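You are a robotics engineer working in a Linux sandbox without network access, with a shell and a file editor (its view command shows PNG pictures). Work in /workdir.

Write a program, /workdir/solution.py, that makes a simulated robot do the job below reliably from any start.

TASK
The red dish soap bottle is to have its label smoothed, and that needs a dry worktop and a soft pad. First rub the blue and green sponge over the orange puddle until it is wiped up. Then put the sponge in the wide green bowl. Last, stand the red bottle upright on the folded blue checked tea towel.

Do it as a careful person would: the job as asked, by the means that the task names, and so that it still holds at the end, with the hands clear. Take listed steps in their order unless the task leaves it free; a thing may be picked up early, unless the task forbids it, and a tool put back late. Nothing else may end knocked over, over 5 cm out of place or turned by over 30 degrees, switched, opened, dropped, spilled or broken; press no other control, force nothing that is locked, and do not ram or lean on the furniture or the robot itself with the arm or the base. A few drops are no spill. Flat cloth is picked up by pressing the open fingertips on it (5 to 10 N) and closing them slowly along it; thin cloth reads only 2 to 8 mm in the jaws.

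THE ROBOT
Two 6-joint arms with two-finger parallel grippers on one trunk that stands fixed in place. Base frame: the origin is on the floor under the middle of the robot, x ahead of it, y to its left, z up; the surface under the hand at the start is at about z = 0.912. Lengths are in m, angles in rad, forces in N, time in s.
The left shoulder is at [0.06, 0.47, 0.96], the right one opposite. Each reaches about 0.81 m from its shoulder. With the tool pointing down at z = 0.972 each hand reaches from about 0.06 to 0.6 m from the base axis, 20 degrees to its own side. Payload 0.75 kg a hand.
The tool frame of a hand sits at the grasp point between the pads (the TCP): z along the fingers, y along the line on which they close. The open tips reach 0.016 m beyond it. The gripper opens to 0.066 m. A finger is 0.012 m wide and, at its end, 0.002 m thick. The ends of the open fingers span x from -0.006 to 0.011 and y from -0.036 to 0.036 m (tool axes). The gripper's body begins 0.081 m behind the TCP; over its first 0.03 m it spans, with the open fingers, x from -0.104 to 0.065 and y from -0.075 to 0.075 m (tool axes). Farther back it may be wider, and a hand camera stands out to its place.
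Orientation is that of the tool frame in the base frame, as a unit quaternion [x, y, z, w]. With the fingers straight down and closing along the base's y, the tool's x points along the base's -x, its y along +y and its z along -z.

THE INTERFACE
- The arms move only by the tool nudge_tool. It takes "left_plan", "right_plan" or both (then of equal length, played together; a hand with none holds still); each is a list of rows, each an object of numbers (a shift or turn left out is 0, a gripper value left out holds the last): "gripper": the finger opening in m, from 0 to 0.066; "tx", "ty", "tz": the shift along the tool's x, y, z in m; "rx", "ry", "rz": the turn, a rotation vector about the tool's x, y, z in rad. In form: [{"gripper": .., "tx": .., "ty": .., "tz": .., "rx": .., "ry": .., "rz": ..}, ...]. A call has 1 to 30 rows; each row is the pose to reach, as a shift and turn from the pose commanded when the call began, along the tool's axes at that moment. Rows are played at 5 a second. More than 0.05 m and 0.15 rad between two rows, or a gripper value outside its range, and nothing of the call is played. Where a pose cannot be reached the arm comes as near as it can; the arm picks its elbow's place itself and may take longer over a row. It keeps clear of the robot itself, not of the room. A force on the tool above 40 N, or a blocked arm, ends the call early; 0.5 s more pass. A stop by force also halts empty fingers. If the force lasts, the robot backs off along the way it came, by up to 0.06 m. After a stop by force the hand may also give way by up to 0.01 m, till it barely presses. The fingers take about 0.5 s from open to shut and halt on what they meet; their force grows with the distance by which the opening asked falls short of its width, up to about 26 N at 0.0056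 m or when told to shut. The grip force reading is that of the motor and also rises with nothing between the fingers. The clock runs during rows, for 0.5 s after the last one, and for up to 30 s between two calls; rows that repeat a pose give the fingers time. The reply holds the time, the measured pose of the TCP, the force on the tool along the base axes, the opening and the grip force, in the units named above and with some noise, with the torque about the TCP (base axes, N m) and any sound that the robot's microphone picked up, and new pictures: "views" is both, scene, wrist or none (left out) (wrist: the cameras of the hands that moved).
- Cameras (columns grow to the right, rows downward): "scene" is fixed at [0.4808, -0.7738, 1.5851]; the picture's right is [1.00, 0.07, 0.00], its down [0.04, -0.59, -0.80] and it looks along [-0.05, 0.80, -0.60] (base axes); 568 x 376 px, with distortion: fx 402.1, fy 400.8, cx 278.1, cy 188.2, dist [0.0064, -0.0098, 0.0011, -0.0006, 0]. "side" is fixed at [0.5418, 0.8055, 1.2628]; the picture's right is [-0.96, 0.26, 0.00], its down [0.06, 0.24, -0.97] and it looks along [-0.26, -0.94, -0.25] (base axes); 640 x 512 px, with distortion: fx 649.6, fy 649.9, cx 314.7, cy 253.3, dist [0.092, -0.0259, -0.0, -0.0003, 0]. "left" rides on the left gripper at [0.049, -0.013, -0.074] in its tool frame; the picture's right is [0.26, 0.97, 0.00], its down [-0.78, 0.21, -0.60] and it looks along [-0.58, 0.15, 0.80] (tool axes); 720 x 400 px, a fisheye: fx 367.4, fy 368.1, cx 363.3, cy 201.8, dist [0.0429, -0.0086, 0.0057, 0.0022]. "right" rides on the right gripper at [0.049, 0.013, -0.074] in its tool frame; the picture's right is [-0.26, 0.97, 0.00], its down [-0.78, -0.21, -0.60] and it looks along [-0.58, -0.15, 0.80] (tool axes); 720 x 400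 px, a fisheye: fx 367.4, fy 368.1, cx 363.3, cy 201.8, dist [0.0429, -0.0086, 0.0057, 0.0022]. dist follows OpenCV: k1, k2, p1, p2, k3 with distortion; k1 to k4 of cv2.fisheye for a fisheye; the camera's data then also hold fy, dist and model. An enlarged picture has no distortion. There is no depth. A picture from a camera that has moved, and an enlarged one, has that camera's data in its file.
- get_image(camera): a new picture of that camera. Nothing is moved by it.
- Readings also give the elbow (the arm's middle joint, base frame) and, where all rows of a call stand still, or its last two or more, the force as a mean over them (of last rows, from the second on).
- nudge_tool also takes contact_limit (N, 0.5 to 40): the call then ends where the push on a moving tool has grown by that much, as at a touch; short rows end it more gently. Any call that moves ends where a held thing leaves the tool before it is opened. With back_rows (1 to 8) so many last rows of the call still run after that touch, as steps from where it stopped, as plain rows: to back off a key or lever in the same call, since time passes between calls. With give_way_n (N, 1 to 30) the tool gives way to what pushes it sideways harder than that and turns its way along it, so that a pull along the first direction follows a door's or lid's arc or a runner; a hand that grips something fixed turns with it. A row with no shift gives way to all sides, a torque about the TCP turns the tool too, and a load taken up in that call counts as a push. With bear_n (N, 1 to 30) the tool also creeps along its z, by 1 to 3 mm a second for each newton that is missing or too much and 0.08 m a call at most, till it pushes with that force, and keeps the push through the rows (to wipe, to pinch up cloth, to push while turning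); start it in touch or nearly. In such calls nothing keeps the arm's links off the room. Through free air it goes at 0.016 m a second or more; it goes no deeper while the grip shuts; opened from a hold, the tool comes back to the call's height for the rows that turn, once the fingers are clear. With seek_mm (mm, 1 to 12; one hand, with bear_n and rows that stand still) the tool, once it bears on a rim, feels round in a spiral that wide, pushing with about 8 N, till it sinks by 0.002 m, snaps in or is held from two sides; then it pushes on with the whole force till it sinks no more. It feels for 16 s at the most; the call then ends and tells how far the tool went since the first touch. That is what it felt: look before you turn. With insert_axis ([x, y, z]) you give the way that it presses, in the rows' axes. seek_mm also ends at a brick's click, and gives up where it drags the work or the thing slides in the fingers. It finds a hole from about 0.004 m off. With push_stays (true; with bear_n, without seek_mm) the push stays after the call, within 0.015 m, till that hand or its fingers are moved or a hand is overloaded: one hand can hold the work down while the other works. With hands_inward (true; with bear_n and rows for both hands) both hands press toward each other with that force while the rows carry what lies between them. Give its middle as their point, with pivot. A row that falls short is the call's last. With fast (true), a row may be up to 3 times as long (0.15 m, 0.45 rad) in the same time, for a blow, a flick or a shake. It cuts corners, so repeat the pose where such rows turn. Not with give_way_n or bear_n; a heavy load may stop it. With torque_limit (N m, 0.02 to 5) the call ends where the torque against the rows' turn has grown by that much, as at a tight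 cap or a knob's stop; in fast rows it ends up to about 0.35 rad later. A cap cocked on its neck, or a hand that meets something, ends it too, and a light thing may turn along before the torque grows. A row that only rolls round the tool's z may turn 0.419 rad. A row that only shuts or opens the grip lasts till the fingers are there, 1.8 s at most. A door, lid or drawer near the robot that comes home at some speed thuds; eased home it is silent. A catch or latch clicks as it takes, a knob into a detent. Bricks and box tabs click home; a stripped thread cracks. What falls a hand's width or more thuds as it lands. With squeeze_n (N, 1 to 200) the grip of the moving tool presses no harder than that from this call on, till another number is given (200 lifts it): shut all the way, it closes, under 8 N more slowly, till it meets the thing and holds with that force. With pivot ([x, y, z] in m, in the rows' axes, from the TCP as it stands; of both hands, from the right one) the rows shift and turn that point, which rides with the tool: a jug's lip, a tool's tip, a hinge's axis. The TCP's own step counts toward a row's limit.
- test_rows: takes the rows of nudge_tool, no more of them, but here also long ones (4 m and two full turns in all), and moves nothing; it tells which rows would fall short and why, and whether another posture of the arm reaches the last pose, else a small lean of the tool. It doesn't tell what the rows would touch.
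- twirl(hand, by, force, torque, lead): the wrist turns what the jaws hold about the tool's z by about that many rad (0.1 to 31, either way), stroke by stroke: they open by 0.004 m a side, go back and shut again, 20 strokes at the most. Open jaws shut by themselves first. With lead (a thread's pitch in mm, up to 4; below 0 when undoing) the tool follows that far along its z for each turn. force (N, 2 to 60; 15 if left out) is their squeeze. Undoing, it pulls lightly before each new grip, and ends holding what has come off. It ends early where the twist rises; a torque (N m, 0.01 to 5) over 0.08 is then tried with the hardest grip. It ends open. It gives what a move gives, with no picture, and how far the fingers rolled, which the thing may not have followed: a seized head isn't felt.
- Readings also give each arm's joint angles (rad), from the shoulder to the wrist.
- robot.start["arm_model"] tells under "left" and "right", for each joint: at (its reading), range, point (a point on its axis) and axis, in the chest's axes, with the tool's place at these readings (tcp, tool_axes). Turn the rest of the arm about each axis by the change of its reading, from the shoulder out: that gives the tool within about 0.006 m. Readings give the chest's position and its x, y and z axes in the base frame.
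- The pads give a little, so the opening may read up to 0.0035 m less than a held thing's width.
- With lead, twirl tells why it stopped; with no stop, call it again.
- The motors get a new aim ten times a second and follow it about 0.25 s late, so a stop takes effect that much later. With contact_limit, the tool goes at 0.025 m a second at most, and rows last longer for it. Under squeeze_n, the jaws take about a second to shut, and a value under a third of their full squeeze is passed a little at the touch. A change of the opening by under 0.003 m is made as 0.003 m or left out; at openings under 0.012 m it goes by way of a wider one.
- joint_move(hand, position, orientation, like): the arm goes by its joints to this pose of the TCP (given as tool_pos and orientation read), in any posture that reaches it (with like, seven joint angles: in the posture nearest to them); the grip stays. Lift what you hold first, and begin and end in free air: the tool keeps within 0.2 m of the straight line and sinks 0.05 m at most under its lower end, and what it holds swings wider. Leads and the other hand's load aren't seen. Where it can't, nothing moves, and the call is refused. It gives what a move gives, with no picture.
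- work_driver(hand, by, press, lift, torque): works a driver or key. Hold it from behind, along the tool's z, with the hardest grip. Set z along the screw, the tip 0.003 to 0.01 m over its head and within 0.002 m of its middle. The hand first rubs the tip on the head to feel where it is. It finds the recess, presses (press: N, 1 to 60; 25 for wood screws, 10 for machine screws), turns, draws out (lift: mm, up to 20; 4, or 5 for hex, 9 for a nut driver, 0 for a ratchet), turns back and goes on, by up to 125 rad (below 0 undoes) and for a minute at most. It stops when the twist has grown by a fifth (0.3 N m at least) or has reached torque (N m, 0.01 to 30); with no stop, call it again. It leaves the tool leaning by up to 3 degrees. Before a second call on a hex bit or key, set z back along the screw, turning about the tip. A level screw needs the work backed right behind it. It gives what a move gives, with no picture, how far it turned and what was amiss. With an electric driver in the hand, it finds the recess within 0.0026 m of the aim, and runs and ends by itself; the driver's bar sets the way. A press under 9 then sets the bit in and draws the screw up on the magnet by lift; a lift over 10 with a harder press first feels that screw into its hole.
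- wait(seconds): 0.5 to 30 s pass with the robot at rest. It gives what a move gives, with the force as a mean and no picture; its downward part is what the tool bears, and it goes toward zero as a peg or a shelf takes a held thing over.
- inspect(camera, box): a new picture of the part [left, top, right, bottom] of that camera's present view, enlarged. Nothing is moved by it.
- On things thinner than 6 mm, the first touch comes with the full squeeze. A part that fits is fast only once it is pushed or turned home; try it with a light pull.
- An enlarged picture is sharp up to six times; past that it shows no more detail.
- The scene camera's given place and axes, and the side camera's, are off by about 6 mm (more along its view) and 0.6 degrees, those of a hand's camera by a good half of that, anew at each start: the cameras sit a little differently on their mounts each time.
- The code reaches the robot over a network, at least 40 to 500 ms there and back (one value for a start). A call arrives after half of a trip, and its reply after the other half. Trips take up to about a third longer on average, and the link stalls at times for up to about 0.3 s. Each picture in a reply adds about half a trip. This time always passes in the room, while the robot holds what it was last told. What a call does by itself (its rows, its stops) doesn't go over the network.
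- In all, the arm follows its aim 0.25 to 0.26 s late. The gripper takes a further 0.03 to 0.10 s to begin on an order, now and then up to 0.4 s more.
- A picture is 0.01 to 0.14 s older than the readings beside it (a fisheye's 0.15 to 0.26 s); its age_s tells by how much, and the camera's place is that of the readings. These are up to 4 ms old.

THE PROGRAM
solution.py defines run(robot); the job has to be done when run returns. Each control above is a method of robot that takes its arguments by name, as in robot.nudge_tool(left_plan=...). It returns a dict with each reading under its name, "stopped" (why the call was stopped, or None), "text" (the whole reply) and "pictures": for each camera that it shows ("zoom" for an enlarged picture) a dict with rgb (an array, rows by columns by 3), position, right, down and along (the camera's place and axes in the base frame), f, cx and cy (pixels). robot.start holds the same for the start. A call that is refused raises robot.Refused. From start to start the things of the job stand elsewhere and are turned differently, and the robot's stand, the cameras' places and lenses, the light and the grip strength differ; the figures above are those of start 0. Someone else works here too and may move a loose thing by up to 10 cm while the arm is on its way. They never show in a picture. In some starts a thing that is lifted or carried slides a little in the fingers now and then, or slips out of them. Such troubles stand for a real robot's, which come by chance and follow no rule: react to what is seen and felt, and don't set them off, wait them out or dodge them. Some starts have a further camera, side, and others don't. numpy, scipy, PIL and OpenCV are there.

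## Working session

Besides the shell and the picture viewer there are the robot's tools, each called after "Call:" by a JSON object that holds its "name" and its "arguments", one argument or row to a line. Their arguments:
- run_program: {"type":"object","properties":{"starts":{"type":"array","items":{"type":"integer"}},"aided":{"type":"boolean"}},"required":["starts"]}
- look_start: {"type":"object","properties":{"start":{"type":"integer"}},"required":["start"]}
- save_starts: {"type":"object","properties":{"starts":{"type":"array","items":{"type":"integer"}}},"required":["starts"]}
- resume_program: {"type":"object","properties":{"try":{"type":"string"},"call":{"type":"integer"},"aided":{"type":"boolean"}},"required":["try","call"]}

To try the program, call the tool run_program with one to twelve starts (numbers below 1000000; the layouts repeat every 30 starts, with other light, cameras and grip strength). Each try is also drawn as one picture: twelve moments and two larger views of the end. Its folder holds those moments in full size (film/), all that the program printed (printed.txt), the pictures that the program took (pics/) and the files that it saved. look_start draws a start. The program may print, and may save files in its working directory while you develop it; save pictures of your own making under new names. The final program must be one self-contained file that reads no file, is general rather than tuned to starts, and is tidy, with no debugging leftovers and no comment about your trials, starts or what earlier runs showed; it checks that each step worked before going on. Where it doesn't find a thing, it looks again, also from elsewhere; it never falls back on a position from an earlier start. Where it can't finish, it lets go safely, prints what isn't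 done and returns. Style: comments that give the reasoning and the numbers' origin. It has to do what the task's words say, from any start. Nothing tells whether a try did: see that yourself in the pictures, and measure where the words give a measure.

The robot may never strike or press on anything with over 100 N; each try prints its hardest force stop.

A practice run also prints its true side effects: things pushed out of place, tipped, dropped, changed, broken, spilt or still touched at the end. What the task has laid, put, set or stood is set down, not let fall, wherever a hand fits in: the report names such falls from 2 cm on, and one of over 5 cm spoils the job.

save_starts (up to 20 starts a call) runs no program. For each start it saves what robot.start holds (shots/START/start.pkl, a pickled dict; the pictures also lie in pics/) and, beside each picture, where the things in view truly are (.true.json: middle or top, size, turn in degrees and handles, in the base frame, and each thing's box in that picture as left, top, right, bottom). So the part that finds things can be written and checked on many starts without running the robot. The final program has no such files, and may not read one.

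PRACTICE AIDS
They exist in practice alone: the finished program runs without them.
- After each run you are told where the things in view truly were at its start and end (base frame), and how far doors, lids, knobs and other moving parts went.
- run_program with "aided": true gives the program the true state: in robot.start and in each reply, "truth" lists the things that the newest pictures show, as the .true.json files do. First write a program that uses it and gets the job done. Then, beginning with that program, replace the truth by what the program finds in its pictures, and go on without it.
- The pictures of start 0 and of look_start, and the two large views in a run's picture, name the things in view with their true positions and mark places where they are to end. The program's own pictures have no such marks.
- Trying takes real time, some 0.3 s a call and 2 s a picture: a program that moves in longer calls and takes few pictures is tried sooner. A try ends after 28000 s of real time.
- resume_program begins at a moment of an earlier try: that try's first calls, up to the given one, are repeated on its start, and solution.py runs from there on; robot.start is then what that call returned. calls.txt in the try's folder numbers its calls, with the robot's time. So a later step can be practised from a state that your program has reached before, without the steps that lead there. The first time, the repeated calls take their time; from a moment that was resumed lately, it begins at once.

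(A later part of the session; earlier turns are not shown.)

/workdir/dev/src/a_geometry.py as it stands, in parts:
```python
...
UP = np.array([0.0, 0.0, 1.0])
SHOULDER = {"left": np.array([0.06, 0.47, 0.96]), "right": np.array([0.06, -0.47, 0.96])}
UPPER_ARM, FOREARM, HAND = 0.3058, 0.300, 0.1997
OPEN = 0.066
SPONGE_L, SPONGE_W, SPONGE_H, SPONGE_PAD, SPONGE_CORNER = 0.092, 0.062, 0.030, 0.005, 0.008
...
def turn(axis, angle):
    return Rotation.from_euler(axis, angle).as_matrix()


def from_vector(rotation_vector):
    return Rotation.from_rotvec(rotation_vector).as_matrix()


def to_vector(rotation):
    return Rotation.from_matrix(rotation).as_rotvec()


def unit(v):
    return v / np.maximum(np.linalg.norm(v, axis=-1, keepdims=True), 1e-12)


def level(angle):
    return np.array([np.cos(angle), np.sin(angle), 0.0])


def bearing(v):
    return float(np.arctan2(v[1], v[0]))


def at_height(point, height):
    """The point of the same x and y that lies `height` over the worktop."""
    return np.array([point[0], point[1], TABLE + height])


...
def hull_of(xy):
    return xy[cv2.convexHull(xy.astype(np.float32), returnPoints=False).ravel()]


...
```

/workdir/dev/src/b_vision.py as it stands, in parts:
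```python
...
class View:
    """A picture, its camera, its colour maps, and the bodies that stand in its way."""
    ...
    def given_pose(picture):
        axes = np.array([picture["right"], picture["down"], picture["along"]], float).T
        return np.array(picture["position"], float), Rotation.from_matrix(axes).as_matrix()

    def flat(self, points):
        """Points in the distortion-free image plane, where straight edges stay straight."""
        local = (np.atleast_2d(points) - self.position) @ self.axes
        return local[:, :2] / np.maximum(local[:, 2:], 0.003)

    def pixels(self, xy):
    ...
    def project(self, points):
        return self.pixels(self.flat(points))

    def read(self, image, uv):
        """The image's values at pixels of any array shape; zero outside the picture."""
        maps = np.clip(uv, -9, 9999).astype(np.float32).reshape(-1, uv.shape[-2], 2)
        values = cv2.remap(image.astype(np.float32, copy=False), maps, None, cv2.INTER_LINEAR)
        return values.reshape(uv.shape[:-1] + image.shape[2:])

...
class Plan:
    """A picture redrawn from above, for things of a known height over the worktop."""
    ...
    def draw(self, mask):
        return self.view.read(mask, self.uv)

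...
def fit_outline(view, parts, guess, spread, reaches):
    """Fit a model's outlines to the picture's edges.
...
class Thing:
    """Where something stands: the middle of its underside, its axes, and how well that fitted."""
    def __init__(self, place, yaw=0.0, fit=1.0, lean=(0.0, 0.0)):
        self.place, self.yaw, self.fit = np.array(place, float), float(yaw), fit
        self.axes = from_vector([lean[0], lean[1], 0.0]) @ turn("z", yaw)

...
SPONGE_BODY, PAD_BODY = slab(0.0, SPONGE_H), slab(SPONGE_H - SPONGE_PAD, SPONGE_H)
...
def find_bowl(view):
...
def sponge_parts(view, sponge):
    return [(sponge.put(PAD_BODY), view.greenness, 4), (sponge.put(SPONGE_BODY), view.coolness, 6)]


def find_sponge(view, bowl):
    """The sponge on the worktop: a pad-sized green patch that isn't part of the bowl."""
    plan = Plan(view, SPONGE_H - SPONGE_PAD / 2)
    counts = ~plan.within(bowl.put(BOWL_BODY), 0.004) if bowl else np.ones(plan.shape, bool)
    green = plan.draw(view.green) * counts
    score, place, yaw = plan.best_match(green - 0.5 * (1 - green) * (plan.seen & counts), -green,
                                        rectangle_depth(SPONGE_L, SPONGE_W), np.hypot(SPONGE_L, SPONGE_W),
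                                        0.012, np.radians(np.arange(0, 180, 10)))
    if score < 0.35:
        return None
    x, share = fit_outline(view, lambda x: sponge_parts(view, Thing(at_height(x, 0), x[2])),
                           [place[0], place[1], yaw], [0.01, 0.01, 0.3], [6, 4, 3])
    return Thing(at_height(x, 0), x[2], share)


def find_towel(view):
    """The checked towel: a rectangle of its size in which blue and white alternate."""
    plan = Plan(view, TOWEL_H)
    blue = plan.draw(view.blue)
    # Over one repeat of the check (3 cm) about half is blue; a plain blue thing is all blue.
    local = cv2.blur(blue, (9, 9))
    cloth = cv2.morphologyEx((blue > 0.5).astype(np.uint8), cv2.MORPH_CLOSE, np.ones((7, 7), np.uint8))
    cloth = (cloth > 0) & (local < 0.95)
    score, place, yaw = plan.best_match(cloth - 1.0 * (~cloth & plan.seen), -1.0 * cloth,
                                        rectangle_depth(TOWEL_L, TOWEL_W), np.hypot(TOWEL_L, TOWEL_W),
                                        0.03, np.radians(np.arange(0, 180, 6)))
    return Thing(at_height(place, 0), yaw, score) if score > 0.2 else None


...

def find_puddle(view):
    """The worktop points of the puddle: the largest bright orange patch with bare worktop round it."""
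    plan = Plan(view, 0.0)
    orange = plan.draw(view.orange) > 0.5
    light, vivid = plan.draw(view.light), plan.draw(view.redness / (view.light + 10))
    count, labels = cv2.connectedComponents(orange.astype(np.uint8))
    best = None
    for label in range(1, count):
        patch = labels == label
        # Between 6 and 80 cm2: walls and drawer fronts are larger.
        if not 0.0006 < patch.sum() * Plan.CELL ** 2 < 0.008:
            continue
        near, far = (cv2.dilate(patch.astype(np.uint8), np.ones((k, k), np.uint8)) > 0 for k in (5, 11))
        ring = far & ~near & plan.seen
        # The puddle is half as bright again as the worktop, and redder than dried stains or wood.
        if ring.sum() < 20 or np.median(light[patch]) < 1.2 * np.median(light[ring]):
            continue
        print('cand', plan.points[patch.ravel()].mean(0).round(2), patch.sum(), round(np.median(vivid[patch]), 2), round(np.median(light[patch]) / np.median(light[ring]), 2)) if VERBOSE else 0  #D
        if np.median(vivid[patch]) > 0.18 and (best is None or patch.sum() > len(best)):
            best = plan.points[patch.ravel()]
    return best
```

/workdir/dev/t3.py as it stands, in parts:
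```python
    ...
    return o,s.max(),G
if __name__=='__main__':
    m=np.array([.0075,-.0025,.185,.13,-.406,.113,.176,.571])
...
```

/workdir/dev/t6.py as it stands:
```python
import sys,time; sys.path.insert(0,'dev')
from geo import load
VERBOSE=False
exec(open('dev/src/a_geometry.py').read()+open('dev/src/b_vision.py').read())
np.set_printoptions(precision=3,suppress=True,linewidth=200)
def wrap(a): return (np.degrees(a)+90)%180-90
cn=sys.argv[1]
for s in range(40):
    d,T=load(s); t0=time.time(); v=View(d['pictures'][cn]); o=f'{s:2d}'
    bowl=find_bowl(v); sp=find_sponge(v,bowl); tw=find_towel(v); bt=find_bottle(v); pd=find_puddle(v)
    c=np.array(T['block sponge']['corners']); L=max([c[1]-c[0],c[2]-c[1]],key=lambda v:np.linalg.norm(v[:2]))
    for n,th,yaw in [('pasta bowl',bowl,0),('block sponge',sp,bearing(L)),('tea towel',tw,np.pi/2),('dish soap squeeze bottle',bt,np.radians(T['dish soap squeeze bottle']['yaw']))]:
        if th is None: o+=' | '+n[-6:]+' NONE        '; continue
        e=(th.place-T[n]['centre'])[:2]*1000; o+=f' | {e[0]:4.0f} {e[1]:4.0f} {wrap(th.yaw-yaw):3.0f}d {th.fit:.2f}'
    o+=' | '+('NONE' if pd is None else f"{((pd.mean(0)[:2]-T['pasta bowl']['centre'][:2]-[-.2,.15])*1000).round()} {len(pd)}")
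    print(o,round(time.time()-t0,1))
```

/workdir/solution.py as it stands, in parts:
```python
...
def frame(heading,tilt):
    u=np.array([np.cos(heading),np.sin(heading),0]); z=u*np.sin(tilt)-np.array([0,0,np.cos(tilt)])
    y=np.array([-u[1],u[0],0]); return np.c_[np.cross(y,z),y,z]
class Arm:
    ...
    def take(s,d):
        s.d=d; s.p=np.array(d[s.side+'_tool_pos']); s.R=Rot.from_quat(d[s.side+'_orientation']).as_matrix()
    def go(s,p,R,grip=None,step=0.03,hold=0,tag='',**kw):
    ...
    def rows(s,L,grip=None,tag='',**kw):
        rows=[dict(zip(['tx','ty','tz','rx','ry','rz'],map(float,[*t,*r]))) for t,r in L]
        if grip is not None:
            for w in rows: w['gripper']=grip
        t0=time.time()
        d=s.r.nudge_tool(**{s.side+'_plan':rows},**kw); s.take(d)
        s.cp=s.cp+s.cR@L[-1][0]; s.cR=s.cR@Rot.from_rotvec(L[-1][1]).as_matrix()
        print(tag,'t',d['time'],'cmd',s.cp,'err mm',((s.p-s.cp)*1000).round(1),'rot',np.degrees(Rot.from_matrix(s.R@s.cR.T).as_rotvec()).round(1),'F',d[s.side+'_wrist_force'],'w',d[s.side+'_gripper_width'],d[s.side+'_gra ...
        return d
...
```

View /workdir/dev/b.png

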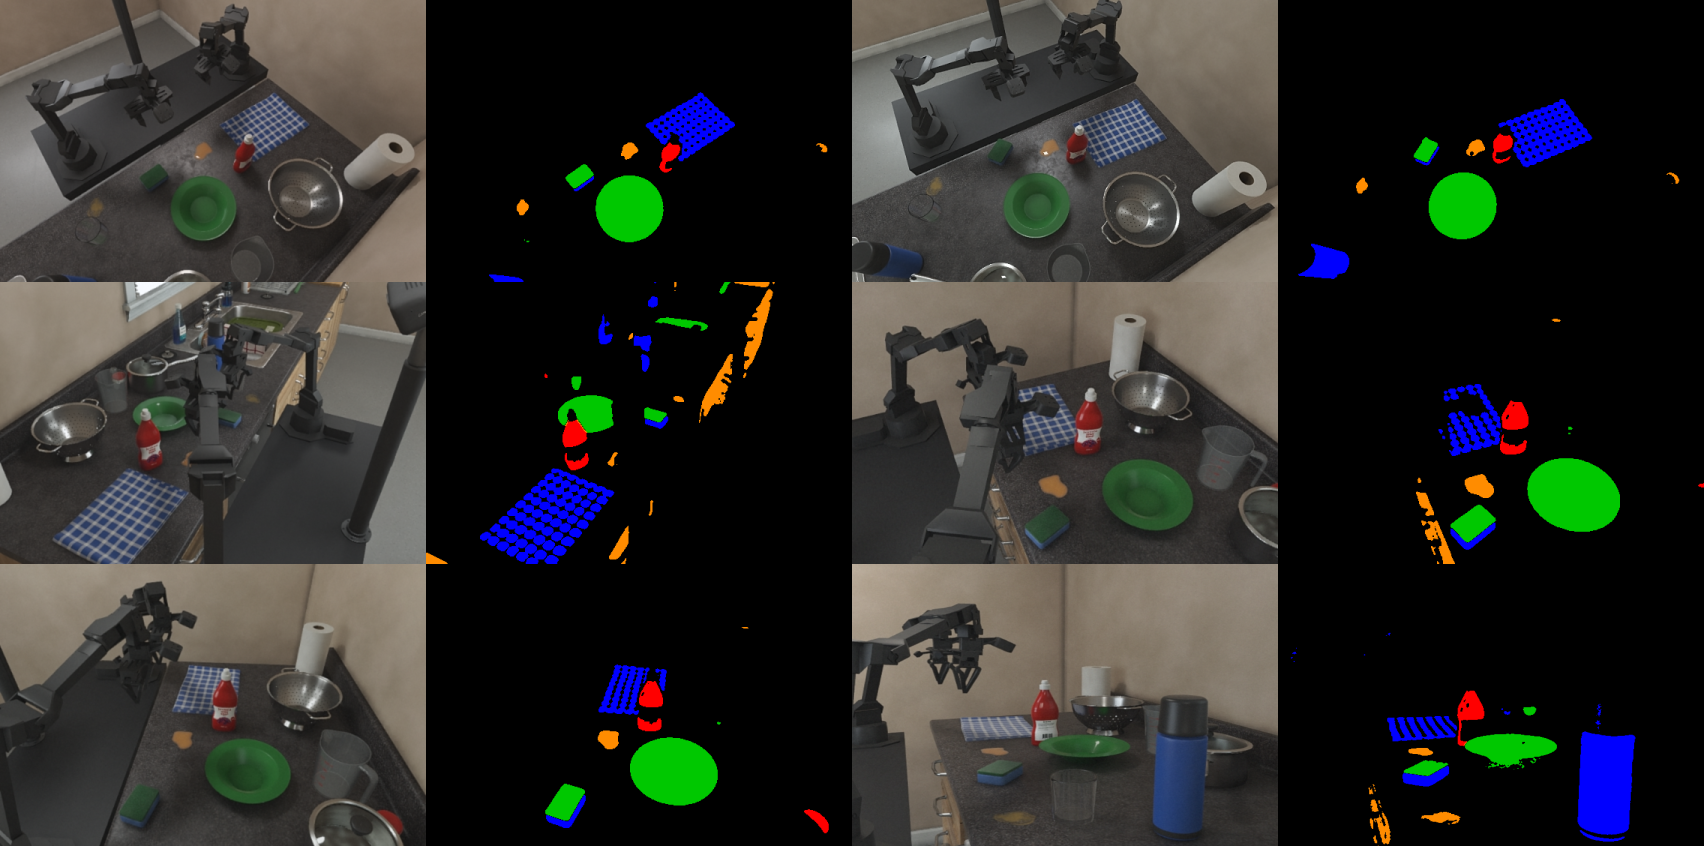

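```bash
cd /workdir; python3 - <<'E'
s=open('dev/src/b_vision.py').read()
a=s.index('def find_puddle'); s=s[:a]+'''def find_puddle(view):
    """The worktop points of the puddle: the most vividly orange patch of a puddle's size."""
    plan = Plan(view, 0.0)
    orange = plan.draw(view.orange) > 0.5
    vivid = plan.draw(view.redness / (view.light + 10))
    count, labels = cv2.connectedComponents(orange.astype(np.uint8))
    # The puddle's vividness is 0.3 and more, that of wood up to 0.2, of a dried stain 0.12.
    best, most = None, 0.22
    for label in range(1, count):
        patch = labels == label
        if 0.0008 < patch.sum() * Plan.CELL ** 2 < 0.008:
            print('cand', plan.points[patch.ravel()].mean(0).round(2), patch.sum(), round(np.percentile(vivid[patch], 70), 2)) if VERBOSE else 0  #D
            if np.percentile(vivid[patch], 70) > most:
                best, most = plan.points[patch.ravel()], np.percentile(vivid[patch], 70)
    return best
'''
s=s.replace('''    # Over one repeat of the check (3 cm) about half is blue; a plain blue thing is all blue.
    local = cv2.blur(blue, (9, 9))
    cloth = cv2.morphologyEx((blue > 0.5).astype(np.uint8), cv2.MORPH_CLOSE, np.ones((7, 7), np.uint8))
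    cloth = (cloth > 0) & (local < 0.95)
''','''    cloth = cv2.morphologyEx((blue > 0.5).astype(np.uint8), cv2.MORPH_CLOSE, np.ones((7, 7), np.uint8)) > 0
    # Over one repeat of the check (3.6 cm) its white pales the blue; plain blue things stay deep.
    cloth &= cv2.blur(plan.draw(view.coolness), (9, 9)) < 0.65 * cv2.blur(plan.draw(view.light), (9, 9))
''')
s=s.replace('''def find_sponge(view, bowl):
    """The sponge on the worktop: a pad-sized green patch that isn't part of the bowl."""
    plan = Plan(view, SPONGE_H - SPONGE_PAD / 2)
''','''def find_sponge(view, bowl, height=0.0):
    """The sponge, `height` over the worktop: a pad-sized green patch that isn't part of the bowl."""
    plan = Plan(view, height + SPONGE_H - SPONGE_PAD / 2)
''').replace('''sponge_parts(view, Thing(at_height(x, 0), x[2])),
                           [place[0], place[1], yaw], [0.01, 0.01, 0.3], [6, 4, 3])
    return Thing(at_height(x, 0), x[2], share)
''','''sponge_parts(view, Thing(at_height(x, height), x[2])),
                           [place[0], place[1], yaw], [0.01, 0.01, 0.3], [6, 4, 3])
    return Thing(at_height(x, height), x[2], share)


def refine_sponge(view, sponge, shift=0.008, lean=0.06, reaches=(24, 14, 8, 4, 3)):
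    """The sponge's whole pose from a hand's camera, in the terms of that arm's readings.

    The hand leans by up to 6 degrees from its reading, so the sponge seems to lean the other way.
    """
    x, share = fit_outline(view, lambda x: sponge_parts(view, Thing(x[:3], x[3], lean=x[4:])),
                           [*sponge.place, sponge.yaw, *sponge.lean], [shift] * 3 + [0.15, lean, lean], reaches)
    return Thing(x[:3], x[3], share, x[4:])
''').replace('''        self.place, self.yaw, self.fit = np.array(place, float), float(yaw), fit
''','''        self.place, self.yaw, self.fit, self.lean = np.array(place, float), float(yaw), fit, np.array(lean)
''')
open('dev/src/b_vision.py','w').write(s)
E
cat > dev/src/c_arm.py <<'E'


# ---------------------------------------------------------------------------------------------
# The arms
# ---------------------------------------------------------------------------------------------
def tool_axes(heading, tilt):
    """Fingers tilted from straight down toward `heading`, closing level, the camera below them."""
    along = level(heading) * np.sin(tilt) - UP * np.cos(tilt)
    closing = level(heading + np.pi / 2)
    return np.c_[np.cross(closing, along), closing, along]


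def box(xs, ys, zs):
    return np.array([[x, y, z] for x in xs for y in ys for z in zs])


def beam(a, b, radius):
    across = unit(np.cross(b - a, [0.01, 0.0, 1.0]))
    third = unit(np.cross(b - a, across))
    return np.array([end + radius * (i * across + j * third) for end in (a, b) for i in (-1, 1) for j in (-1, 1)])


# The corners of a finger's end and the slopes of its edges per metre back from it, in tool axes
# with y counted outward from the pad: the camera side, the far side, and the outer edge.
TIP_NEAR, TIP_FAR = np.array([0.0078, 0.0, 0.016]), np.array([-0.0025, 0.0, 0.016])
EDGE_NEAR, EDGE_FAR = np.array([0.172, 0.131, -1.0]), np.array([-0.364, 0.101, -1.0])
EDGE_OUTER = np.array([0.172, 0.535, -1.0])
FINGER = np.vstack([TIP_NEAR, TIP_FAR, TIP_NEAR + [0, 0.002, 0], TIP_FAR + [0, 0.002, 0],
                    TIP_NEAR + 0.066 * EDGE_NEAR, TIP_FAR + 0.066 * EDGE_FAR,
                    box([-0.02, 0.02], [0.039], [-0.05]), box([-0.02, 0.02], [0.008, 0.036], [-0.075])])
# The rail, the motor block with the wrist, the mount on the far side, and the camera.
HAND_PARTS = [box([-0.025, 0.025], [-0.075, 0.075], [-0.075, -0.10]), box([-0.04, 0.025], [-0.03, 0.03], [-0.10, -0.22]),
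              box([-0.11, -0.04], [-0.028, 0.028], [-0.085, -0.135]), box([0.025, 0.066], [-0.028, 0.028], [-0.066, -0.092])]


def fingers(opening):
    return [(FINGER + [0, opening / 2, 0]) * [1, side, 1] for side in (-1, 1)]


def hand_points(opening):
    """Points spread over the hand, in tool axes, for clearances."""
    blends = np.linspace(0, 1, 7)[:, None, None, None]
    points = np.vstack([(blends * part[:, None] + (1 - blends) * part[None]).reshape(-1, 3)
                        for part in fingers(opening) + HAND_PARTS])
    return points[np.unique(np.round(points / 0.008), axis=0, return_index=True)[1]]


def camera_offset(view):
    """How far a hand's camera sits from its given place, from the open fingers' edges in `view`.

    `view` has its pose in tool axes. The mount differs by some millimetres from start to start,
    which is as much as the play between the sponge and the open fingers.
    """
    edges = [(TIP_NEAR, TIP_FAR, 2), (TIP_FAR, TIP_FAR + 0.036 * EDGE_FAR, 5),
             (TIP_NEAR + [0, 0.001, 0], TIP_NEAR + [0, 0.001, 0] + 0.036 * EDGE_OUTER, 5),
             (TIP_NEAR + 0.008 * EDGE_NEAR, TIP_NEAR + 0.04 * EDGE_NEAR, 3)]
    points, ways = [], []
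    for side in (-1, 1):
        for start, end, pieces in edges:
            t = (np.arange(8 * pieces)[:, None] + 0.5) / (8 * pieces)
            points.append((start + (end - start) * t + [0, OPEN / 2, 0]) * [1, side, 1])
            ways.append(np.tile((end - start) * [1, side, 1], (len(t), 1)))
    points, ways = np.vstack(points), np.vstack(ways)
    tangent = unit(view.project(points + 0.01 * ways) - view.project(points))
    offset = np.zeros(3)
    for blur, span, steps in ((2.0, 0.011, 23), (1.2, 0.0015, 9), (1.2, 0.0004, 5)):
        image = cv2.GaussianBlur(np.log(view.rgb.astype(np.float32) + 12), (0, 0), blur)
        tries = offset + box(*[np.linspace(-span, span, steps)] * 3)
        uv = view.project((points - tries[:, None]).reshape(-1, 3)).reshape(len(tries), -1, 2)
        slope = (view.read(cv2.Sobel(image, cv2.CV_32F, 0, 1, scale=blur / 8), uv) * tangent[:, :1]
                 - view.read(cv2.Sobel(image, cv2.CV_32F, 1, 0, scale=blur / 8), uv) * tangent[:, 1:])
        # Averaging along short pieces cancels the worktop's speckle; strong edges are capped.
        strength = np.linalg.norm(slope.reshape(len(tries), -1, 8, 3).mean(axis=2), axis=2)
        offset = tries[(strength / (strength + 0.12)).mean(axis=1).argmax()]
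    return offset


class Arm:
    """One arm: its readings, its geometry, and moves that allow for its joints' friction."""

    # A moving waist, shoulder or elbow trails its command by about this much (rad). Taken a
    # little short of the measured 0.003, 0.014 and 0.011, so that corrections don't overshoot.
    FRICTION = np.array([0.002, 0.011, 0.0085])
    # The wrist stays 1 cm short of the stretched arm, and away from the waist's axis.
    FAR, NEAR = UPPER_ARM + FOREARM - 0.010, 0.10

    def __init__(self, robot, side):
        self.robot, self.side, self.shoulder = robot, side, SHOULDER[side]
        self.lag = np.zeros(3)
        self.update(robot.start)
        picture = robot.start["pictures"][side]
        position, axes = View.given_pose(picture)
        position, self.camera_axes = (position - self.position) @ self.axes, self.axes.T @ axes
        self.camera_position = position + camera_offset(View(picture, (position, self.camera_axes)))

    def update(self, reply):
        self.position = np.array(reply[self.side + "_tool_pos"], float)
        self.axes = Rotation.from_quat(reply[self.side + "_orientation"]).as_matrix()
        self.opening = reply[self.side + "_gripper_width"]
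        self.force = np.array(reply[self.side + "_wrist_force"], float)
        self.elbow = np.array(reply[self.side + "_elbow"], float)

    def put(self, points):
        return self.position + points @ self.axes.T

    def camera_pose(self):
        return self.put(self.camera_position), self.axes @ self.camera_axes

    def bodies(self):
        """The arm as convex bodies in the base frame."""
        wrist = self.position - HAND * self.axes[:, 2]
        return ([self.put(part) for part in fingers(self.opening) + HAND_PARTS]
                + [beam(self.shoulder, self.elbow, 0.045), beam(self.elbow, wrist, 0.035)])

    def joints(self, position, axes):
        """Waist, shoulder and elbow angles for a tool pose, with the elbow up."""
        w = position - HAND * axes[:, 2] - self.shoulder
        bend = np.arccos(np.clip((w @ w - UPPER_ARM ** 2 - FOREARM ** 2) / (2 * UPPER_ARM * FOREARM), -1, 1))
        dip = -np.arctan2(w[2], np.hypot(w[0], w[1])) - np.arctan2(FOREARM * np.sin(bend), UPPER_ARM + FOREARM * np.cos(bend))
        return np.array([bearing(w), dip, bend])

    def shifted(self, position, axes, change):
        """Where a tool pose goes if waist, shoulder and elbow turn by `change`."""
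        def links(q):
            upper, fore = turn("z", q[0]) @ turn("y", q[1]), turn("z", q[0]) @ turn("y", q[1] + q[2])
            return UPPER_ARM * upper[:, 0] + FOREARM * fore[:, 0], fore

        q = self.joints(position, axes)
        (wrist, fore), (new_wrist, new_fore) = links(q), links(q + change)
        new_axes = new_fore @ fore.T @ axes
        return position + new_wrist - wrist + HAND * (new_axes - axes)[:, 2], new_axes

    def reaches(self, position, axes, spare=0.0):
        w = position - HAND * axes[:, 2] - self.shoulder
        return np.linalg.norm(w) < self.FAR - spare and np.hypot(w[0], w[1]) > self.NEAR

    def heading_to(self, point):
        return bearing(point - self.shoulder)

    def line(self, position, axes, step=0.03, start=None):
        """Poses along the straight way to a pose, `step` m or 0.11 rad apart at most."""
        p0, a0 = start or (self.position, self.axes)
        spin = to_vector(a0.T @ axes)
        count = int(max(1, np.ceil(np.linalg.norm(position - p0) / step), np.ceil(np.linalg.norm(spin) / 0.11)))
        return [(p0 + (position - p0) * k / count, a0 @ from_vector(spin * k / count)) for k in range(1, count + 1)]

    def follow(self, poses, grip=None, hold=0, **options):
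        """Run through tool poses, as they are to be read; returns why it stopped early, or None.

        Rows count from the commanded pose, which leads the reading by the joints' lag. Each row
        leads by the lag that the joints will have on their way to it.
        """
        poses = list(poses) + [poses[-1]] * hold
        for first in range(0, len(poses), 30):
            start_q, start_lag = self.joints(self.position, self.axes), self.lag
            origin, origin_axes = self.shifted(self.position, self.axes, self.lag)
            rows, q, lag = [], start_q, self.lag
            for position, axes in poses[first:first + 30]:
                change = self.joints(position, axes) - q
                # A joint that is to turn by less than one count of its encoder is left alone.
                moves = abs(change) > 0.0015
                lag, q = np.where(moves, np.sign(change) * self.FRICTION, lag), q + change * moves
                aim, aim_axes = self.shifted(position, axes, lag)
                values = [*(aim - origin) @ origin_axes, *to_vector(origin_axes.T @ aim_axes)]
                rows.append(dict(zip(("tx", "ty", "tz", "rx", "ry", "rz"), map(float, values))))
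            if grip is not None:
                rows[0]["gripper"] = grip
            reply = self.robot.nudge_tool(**{self.side + "_plan": rows}, **options)
            self.update(reply)
            trace(self, reply, poses[first:first + 30][-1], options)  #D
            # A joint that didn't budge has used up less of its dead band than was meant.
            turned = self.joints(self.position, self.axes) - start_q
            stuck = abs(turned) < 0.002
            self.lag = np.where(stuck, np.clip(lag + q - start_q - turned, -self.FRICTION, self.FRICTION), lag)
            if reply["stopped"]:
                return reply["stopped"]
        return None

    def move(self, position, axes=None, step=0.03, **options):
        return self.follow(self.line(position, self.axes if axes is None else axes, step), **options)

    def grip(self, opening, **options):
        """Set the fingers, and give them time to get there."""
        return self.follow([(self.position, self.axes)], grip=opening, hold=4, **options)
E
cat > dev/src/z_debug.py <<'E'


VERBOSE = False
np.set_printoptions(precision=4, suppress=True, linewidth=220)
def trace(arm, reply, goal, options):
    e = arm.position - goal[0]
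    print(f"  [{reply['time']:.1f} {arm.side[0]}] p {arm.position} err {(e*1000).round(1)} rot {np.degrees(to_vector(arm.axes @ goal[1].T)).round(1)} F {arm.force} w {arm.opening} g {reply[arm.side+'_grasp_force']} q {np.round(reply[arm.side+'_joint angles'],2)[[0,1,3,4,5,6]]} {reply['stopped'] or ''} {options or ''}")
    extra = [l for l in reply['text'].split('\n') if not l.startswith(('left', 'right', 'time', 'chest'))]
    if extra: print('     ', ' | '.join(extra)[:300])
def show(name, view, bodies):
    im = view.rgb[:, :, ::-1].copy()
    for b in bodies:
        h = hull_of(view.flat(b)); h2 = np.roll(h, -1, 0)
        uv = view.pixels((h[:, None] + (h2 - h)[:, None] * np.linspace(0, 1, 8)[:, None]).reshape(-1, 2))
        cv2.polylines(im, [np.clip(uv * 16, -3e4, 3e4).astype(np.int32)], True, (0, 255, 255), 1, cv2.LINE_AA, 4)
    show.n = getattr(show, 'n', 0) + 1
    cv2.imwrite(f'dbg_{show.n:02d}_{name}.jpg', im, [1, 92])
def tell(name, t):
    print(name, None if t is None else f'{t.place} yaw {np.degrees(t.yaw):.1f} lean {np.degrees(t.lean).round(1)} fit {t.fit:.2f}')
E
cat > dev/exp2.py <<'E'


def wrist(robot, arm):
    v = View(robot.get_image(camera=arm.side)['pictures'][arm.side], arm.camera_pose())
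    v.screens = arm.bodies()[:2]
    return v
def run(robot):
    r = Arm(robot, 'right'); l = Arm(robot, 'left'); print(r.camera_position, l.camera_position)
    v = View(robot.start['pictures']['scene']); bowl = find_bowl(v); sp = find_sponge(v, bowl); pud = find_puddle(v).mean(0); tell('sponge', sp)
    if level(sp.yaw) @ (sp.place - r.shoulder) < 0: sp = Thing(sp.place, sp.yaw + np.pi)
    h = l.heading_to(pud); l.move(at_height(pud, 0.21) - 0.25 * level(h), tool_axes(h, 0.25))
    tilt = np.radians(28)
    def goal(sp, back):
        A = sp.axes @ tool_axes(0, tilt); return sp.put(np.array([-0.3 * max(0, back - 0.032), 0, 0.027])) - back * A[:, 2], A
    for k, back in enumerate([0.12, 0.07, 0.045, 0.034, 0.034]):
        r.move(*goal(sp, back), hold=2); v = wrist(robot, r)
        if k == 0:
            s2 = find_sponge(v, None); tell('coarse', s2); sp = Thing(s2.place, s2.yaw + np.pi * (np.cos(s2.yaw - sp.yaw) < 0))
        sp = refine_sponge(v, sp); tell(f'back {back}', sp); print('   in tool', (sp.put(np.array([0, 0, .027])) - r.position) @ r.axes)
        show('sp', v, [sp.put(PAD_BODY), sp.put(SPONGE_BODY)] + v.screens)
    r.move(*goal(sp, 0), step=0.008, hold=2); v = wrist(robot, r); sp = refine_sponge(v, sp); tell('in', sp); show('in', v, [sp.put(PAD_BODY), sp.put(SPONGE_BODY)])
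    print('   in tool', (sp.put(np.array([0, 0, .027])) - r.position) @ r.axes)
    for w in (0.062, 0.058, 0.054, 0.050, 0.045):
        r.grip(w)
    v = wrist(robot, r); show('grip', v, [sp.put(PAD_BODY), sp.put(SPONGE_BODY)])
    z0 = r.position[2]
    r.move(r.position + 0.03 * UP, step=0.01, hold=2, views='both')
    h = r.heading_to(pud); A = tool_axes(h, tilt)
    r.move(np.r_[pud[:2], z0 + 0.03] - 0.09 * level(h), A, hold=2, views='both'); robot.get_image(camera='left')
    r.move(np.r_[pud[:2], z0 + 0.01] - 0.06 * level(h), A)
    down = [float(x) for x in -UP @ A]
    r.follow([(r.position, r.axes)], hold=9, bear_n=4, insert_axis=down, views='both'); robot.get_image(camera='left')
    z = r.position[2]
    r.move(np.r_[pud[:2], z], A, step=0.01, bear_n=4, insert_axis=down, views='both'); robot.get_image(camera='left')
    r.move(np.r_[pud[:2], r.position[2]] - 0.09 * level(h), A, step=0.01, bear_n=4, insert_axis=down, views='both'); robot.get_image(camera='left')
    r.move(r.position + 0.03 * UP, step=0.01, hold=2, views='both'); robot.get_image(camera='left')
E
cat dev/src/a_*.py dev/src/b_*.py dev/src/c_*.py dev/src/z_*.py dev/exp2.py > solution.py; python3 -c "import solution"; python3 dev/t6.py scene | cut -c45-66,88- | paste - -
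```

```text
00 |    0    2  -6d 0..85 | [-3. -6.] 298 0.5	00 |   10  -14  -6d 0..68 | [-6.  2.] 143 0.5
00 |    0   28  -6d 0..74 | [-4. 11.] 298 0.4	00 |   12  -12  -6d 0..79 | [ 9. -9.] 279 0.4
00 |    2   26  -6d 0..84 | [-4. 10.] 300 0.4	88 |   16    0  -6d 0..89 | [34. 10.] 68 0.4
00 |  -16   22  -6d 0..80 | [-15.   8.] 301 0.5	00 |    8   20  -6d 0..80 | [6. 9.] 294 0.4
00 |   20   20  -6d 0..94 | [17.  4.] 296 0.4	00 |    2    0  -6d 0..45 | [-0.  6.] 274 0.4
00 |    0   38  -6d 0..82 | [-3. 23.] 295 0.4	98 |    8  -20  -6d 0..72 | [  2. -15.] 294 0.4
00 |  towel NONE      .86 | [7. 3.] 293 0.4	00 |   14   -6  -6d 0..78 | [ 15. -10.] 285 0.5
00 |    6  -10  -6d 0..74 | [  3. -11.] 290 0.5	00 |   -6  -10  -6d 0..89 | [-0. -6.] 290 0.4
00 |   14   10  -6d 0..79 | [10.  5.] 290 0.4	00 |    8    4   0d 0..66 | [ 52. -73.] 62 0.4
64 |  -12   12  -6d 0..75 | [-11.  21.] 271 0.4	99 |    4  -12   0d 0..73 | [ 7. -7.] 277 0.4
00 |    6  -14  -6d 0..83 | [ 3. -9.] 288 0.4	00 |    4   12  -6d 0..83 | [ 1. 12.] 304 0.4
00 |   24  -10  -6d 0..76 | [ 19. -13.] 271 0.4	00 |  -12   20   0d 0..64 | [ 1. 11.] 284 0.4
00 |   10    2  -6d 0..70 | [ 4. -0.] 246 0.4	00 |   -6    6  -6d 0..74 | [-5. 15.] 286 0.4
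00 |   -4  -10  -6d 0..89 | [-9. -4.] 290 0.4	96 |    6  -10  -6d 0..89 | [ 1. -3.] 266 0.4
00 |    0   -6  -6d 0..68 | [ -3. -10.] 289 0.4	94 |   10   12   0d 0..62 | [14. 24.] 248 0.4
00 |  towel NONE      .87 | [-3.  4.] 303 0.4	00 |    2    2  -6d 0..75 | [-7.  5.] 236 0.4
00 |   12  -20   0d 0..75 | [ 12. -15.] 289 0.4	00 |   16  -12  -6d 0..68 | [14. -5.] 290 0.5
00 |   14   -6  -6d 0..75 | [10. 12.] 318 0.4	00 |   -4   -4   0d 0..89 | [-3. -0.] 289 0.4
95 |    4  -14   0d 0..85 | [  9. -12.] 276 0.4	00 |    4   16  -6d 0..81 | [4. 3.] 278 0.4
00 |    0   24  -6d 0..86 | [1. 7.] 306 0.4	00 |  -14   -4  -6d 0..78 | [-10.   2.] 304 0.5
```

Call:
{"name": "run_program", "arguments": {
  "starts": [0],
  "aided": true
}}

```text
start 0: the program ran to its end; ended at 56 s after 31 calls; force stops 0; side effects: block sponge is still touched; picture: runs/004_start0/film.png
truly, at the start (base frame, m): block sponge middle [0.28, -0.316, 0.928]; pasta bowl middle [0.55, -0.2, 0.934], turned -90.0 degrees; dish soap squeeze bottle middle [0.483, 0.019, 1.024], turned -1.0 degrees; tea towel middle [0.418, 0.25, 0.915], its own corners [[0.293, 0.092, 0.913], [0.298, 0.093, 0.915], [0.297, 0.1, 0.916], [0.297, 0.105, 0.918]], 26% lying open; top left unit drawer middle [0.506, 0.17, 0.776], slid to 0.0 (shut 0.0, open 0.6)
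truly, at the end (base frame, m): block sponge middle [0.298, -0.128, 0.932]; pasta bowl middle [0.55, -0.2, 0.934], turned -90.0 degrees; dish soap squeeze bottle middle [0.483, 0.019, 1.024], turned -1.0 degrees; tea towel middle [0.418, 0.25, 0.915], its own corners [[0.293, 0.092, 0.913], [0.298, 0.093, 0.915], [0.297, 0.1, 0.916], [0.297, 0.105, 0.918]], 26% lying open; top left unit drawer middle [0.506, 0.17, 0.776], slid to 0.0 (shut 0.0, open 0.6); tumbler middle [0.39, -0.54, 0.958], turned -90.0 degrees
truly, parts that move: top left unit drawer slides from 0 (shut) to 600 (open) mm: 0 at the start, 0 to 0 on the way, 0 at the end; second left unit drawer slides from 0 (shut) to 600 (open) mm: 0 at the start, 0 to 0 on the way, 0 at the end
 
  [29.5 r] p [ 0.2801 -0.3163  0.9468] err [-0.1  0.  -0.1] rot [-0.2  0.  -0.1] F [-3.4 -2.5  1.4] w 0.0563 g 2.8 q [ 0.29 -0.41  2.46  0.58  0.87 -1.32]  
  [31.4 r] p [ 0.2804 -0.3158  0.9472] err [0.3 0.5 0.4] rot [ 0.4 -0.1 -0. ] F [-3.4  0.5  3.2] w 0.0538 g 2.9 q [ 0.29 -0.41  2.46  0.58  0.87 -1.32]  
  [33.0 r] p [ 0.2804 -0.3155  0.947 ] err [ 0.   0.3 -0.2] rot [ 0.1 -0.1  0.2] F [-1.3  0.   1.3] w 0.0499 g 4.5 q [ 0.29 -0.41  2.46  0.59  0.87 -1.33] stopped in row 2 (right hand): the held thing left the tool; the commanded pose is now the measured one 
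      stopped in row 2 (right hand): the held thing left the tool; the commanded pose is now the measured one
  [34.2 r] p [ 0.2805 -0.3158  0.9469] err [ 0.1 -0.3 -0.1] rot [-0.2  0.  -0. ] F [-2.3 -0.8 -1. ] w 0.0442 g 5.2 q [ 0.29 -0.41  2.46  0.59  0.87 -1.33] stopped in row 2 (right hand): the held thing left the tool; the commanded pose is now the measured one 
      stopped in row 2 (right hand): the held thing left the tool; the commanded pose is now the measured one
  [36.9 r] p [ 0.2823 -0.3152  0.9803] err [1.8 0.6 3.4] rot [-0.  -0.8  0.1] F [  3.    1.5 -10.5] w 0.0438 g 4.7 q [ 0.29 -0.47  2.39  0.53  0.97 -1.24]  {'views': 'both'}
  [39.9 r] p [ 0.2966 -0.1306  0.9763] err [ 0.4 -1.  -0.6] rot [-0.4 -0.4 -0. ] F [ -6.9 -12.9  -3.3] w 0.0438 g 5.0 q [ 0.97 -0.06  2.01 -0.01  0.71  0.01]  {'views': 'both'}
  [42.2 r] p [ 0.3121 -0.1062  0.9567] err [-1.2 -1.2 -0.2] rot [-0.4  0.4 -0. ] F [ -8.5 -11.   -0.8] w 0.0438 g 5.4 q [ 0.96  0.06  1.93  0.    0.67 -0.  ]  
  [45.0 r] p [ 0.3165 -0.1016  0.9452] err [  4.4   4.6 -11.5] rot [ 1.2 -0.7 -0.2] F [ 1.2  2.5 10.1] w 0.0442 g 5.2 q [ 0.96  0.08  1.95  0.01  0.6  -0.  ]  {'bear_n': 4, 'insert_axis': [0.46947156278589075, 0.0, 0.882947592858927], 'views': 'both'}
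  [48.0 r] p [ 0.3461 -0.0576  0.9349] err [ -1.4  -1.9 -10.3] rot [ 0.5 -0.2 -0.1] F [-10.2 -16.3   8.2] w 0.0442 g 6.2 q [ 0.96  0.26  1.74  0.    0.64 -0.  ]  {'bear_n': 4, 'insert_axis': [0.46947156278589075, 0.0, 0.882947592858927], 'views': 'both'}
  [51.7 r] p [ 0.2989 -0.1255  0.9342] err [ 2.7  4.1 -0.7] rot [ 0.8 -0.3 -0.1] F [10.9 16.  11.1] w 0.0442 g 6.1 q [ 0.96  0.01  2.08  0.    0.55 -0.  ]  {'bear_n': 4, 'insert_axis': [0.46947156278589075, 0.0, 0.882947592858927], 'views': 'both'}
  [54.7 r] p [ 0.295  -0.13    0.9471] err [ -3.9  -4.5 -17.1] rot [-2.6  1.5  0.3] F [  1.3   0.9 -10.6] w 0.0442 g 5.5 q [ 0.96 -0.01  2.04  0.    0.66 -0.  ]  {'views': 'both'}
```

```bash
cd /workdir; cat > dev/mont.py <<'E'
import sys,cv2,numpy as np,glob
def mont(files,cols=3,w=560,out='/workdir/dev/b.png'):
    ims=[]
    for f in files:
        im=cv2.imread(f); h=int(w*400/720); k=min(w/im.shape[1],h/im.shape[0]); im=cv2.resize(im,None,fx=k,fy=k,interpolation=cv2.INTER_AREA)
        c=np.zeros((h,w,3),np.uint8); c[:im.shape[0],:im.shape[1]]=im[:h,:w]
        cv2.putText(c,'/'.join(f.split('/')[1:])[-34:],(3,h-6),0,0.45,(0,255,255),1); ims.append(c)
    while len(ims)%cols: ims.append(np.zeros_like(ims[0]))
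    cv2.imwrite(out,np.vstack([np.hstack(ims[i:i+cols]) for i in range(0,len(ims),cols)]))
if __name__=='__main__':
    mont([f for a in sys.argv[3:] for f in sorted(glob.glob(a))],int(sys.argv[1]),int(sys.argv[2]))
E
head -26 runs/004_start0/printed.txt | cut -c1-150; ls runs/004_start0/pics/*.png | xargs -n1 basename | paste -sd' '; python3 dev/mont.py 3 560 'runs/004_start0/dbg_0[12467]*' 'runs/004_start0/pics/02[0-9]_left.png' 'runs/004_start0/pics/03[0-9]_left.png'
```

```text
[ 0.0532  0.0155 -0.0776] [ 0.0453 -0.0159 -0.0721]
sponge [ 0.2767 -0.3228  0.912 ] yaw 74.6 lean [0. 0.] fit 1.00
  [4.2 l] p [0.2276 0.1646 1.1195] err [ 0.1  0.9 -2.5] rot [ 0.8 -0.   0.5] F [  5.2 -12.7   8.8] w 0.0659 g 0.1 q [ 1.07 -0.18  1.59 -0.01  1.49  0.
  [8.1 r] p [ 0.2533 -0.4033  1.0447] err [-1.4 -0.8 -0.3] rot [ 0.5  0.  -0.2] F [-0.9  3.   4.8] w 0.0659 g 0.0 q [-0.15 -0.63  2.26  0.5   1.47 -1.
coarse [ 0.2926 -0.2895  0.912 ] yaw 66.8 lean [0. 0.] fit 0.47
back 0.12 [ 0.2835 -0.3141  0.926 ] yaw 73.9 lean [ 2.2 -1.4] fit 1.00
   in tool [-0.0379 -0.0051  0.1249]
  [10.6 r] p [ 0.2668 -0.3605  1.0129] err [-2.3 -0.5  0.1] rot [0.1 0.2 0.3] F [-1.1 -2.7  6.9] w 0.0659 g 0.0 q [ 0.07 -0.58  2.35  0.53  1.22 -1.37
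back 0.07 [ 0.2819 -0.3147  0.9241] yaw 73.7 lean [ 2.  -1.1] fit 0.96
   in tool [-0.0093 -0.0013  0.0772]
  [12.9 r] p [ 0.2739 -0.3405  0.9889] err [ 0.2  0.5 -0.9] rot [0.2 0.3 0.1] F [-0.7 -3.   6.2] w 0.0659 g 0.0 q [ 0.18 -0.52  2.39  0.53  1.08 -1.32
back 0.045 [ 0.2811 -0.315   0.9222] yaw 73.4 lean [ 2.2 -0.6] fit 0.99
   in tool [-0.0019  0.0003  0.0471]
  [15.0 r] p [ 0.2764 -0.3333  0.9788] err [ 0.7 -0.2  0.3] rot [-0.3 -0.3  0.1] F [ 1.  -2.8  7.1] w 0.0659 g 0.0 q [ 0.22 -0.5   2.41  0.54  1.02 -1
back 0.034 [ 0.2809 -0.3151  0.9214] yaw 73.2 lean [ 2.2 -0.7] fit 0.99
   in tool [-0.      0.001   0.0352]
  [17.2 r] p [ 0.2757 -0.3334  0.9773] err [ 0.2 -0.3 -0.4] rot [-0.   0.1 -0.1] F [-0.5  1.1  7.8] w 0.0659 g 0.0 q [ 0.21 -0.5   2.42  0.54  1.02 -1
back 0.034 [ 0.2808 -0.3153  0.9213] yaw 73.3 lean [ 2.2 -0.5] fit 0.98
   in tool [-0.0008  0.0002  0.034 ]
  [20.0 r] p [ 0.2809 -0.3164  0.9479] err [ 0.3 -0.1 -0.4] rot [-0.   0.  -0.4] F [ 0.5 -2.3  8.2] w 0.0659 g 0.1 q [ 0.29 -0.41  2.46  0.58  0.87 -1
in [ 0.2805 -0.316   0.9194] yaw 73.4 lean [ 2.2 -0.4] fit 0.97
   in tool [0.0015 0.0003 0.0009]
  [27.4 r] p [ 0.2802 -0.3163  0.9469] err [-0.7  0.1 -1. ] rot [-0.1  0.1  0.5] F [-1.1 -1.6  3. ] w 0.0624 g 1.5 q [ 0.29 -0.41  2.46  0.58  0.87 -1
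  [29.5 r] p [ 0.2801 -0.3163  0.9468] err [-0.1  0.  -0.1] rot [-0.2  0.  -0.1] F [-3.4 -2.5  1.4] w 0.0563 g 2.8 q [ 0.29 -0.41  2.46  0.58  0.87 -1
  [31.4 r] p [ 0.2804 -0.3158  0.9472] err [0.3 0.5 0.4] rot [ 0.4 -0.1 -0. ] F [-3.4  0.5  3.2] w 0.0538 g 2.9 q [ 0.29 -0.41  2.46  0.58  0.87 -1.32
  [33.0 r] p [ 0.2804 -0.3155  0.947 ] err [ 0.   0.3 -0.2] rot [ 0.1 -0.1  0.2] F [-1.3  0.   1.3] w 0.0499 g 4.5 q [ 0.29 -0.41  2.46  0.59  0.87 -1
000_left.png 000_right.png 000_scene.png 000_side.png 004_right.png 006_right.png 008_right.png 011_right.png 013_right.png 016_right.png 024_right.png 025_right.png 025_scene.png 026_right.png 026_scene.png 027_left.png 029_right.png 029_scene.png 030_left.png 031_right.png 031_scene.png 032_left.png 033_right.png 033_scene.png 034_left.png 035_right.png 035_scene.png 036_left.png
```

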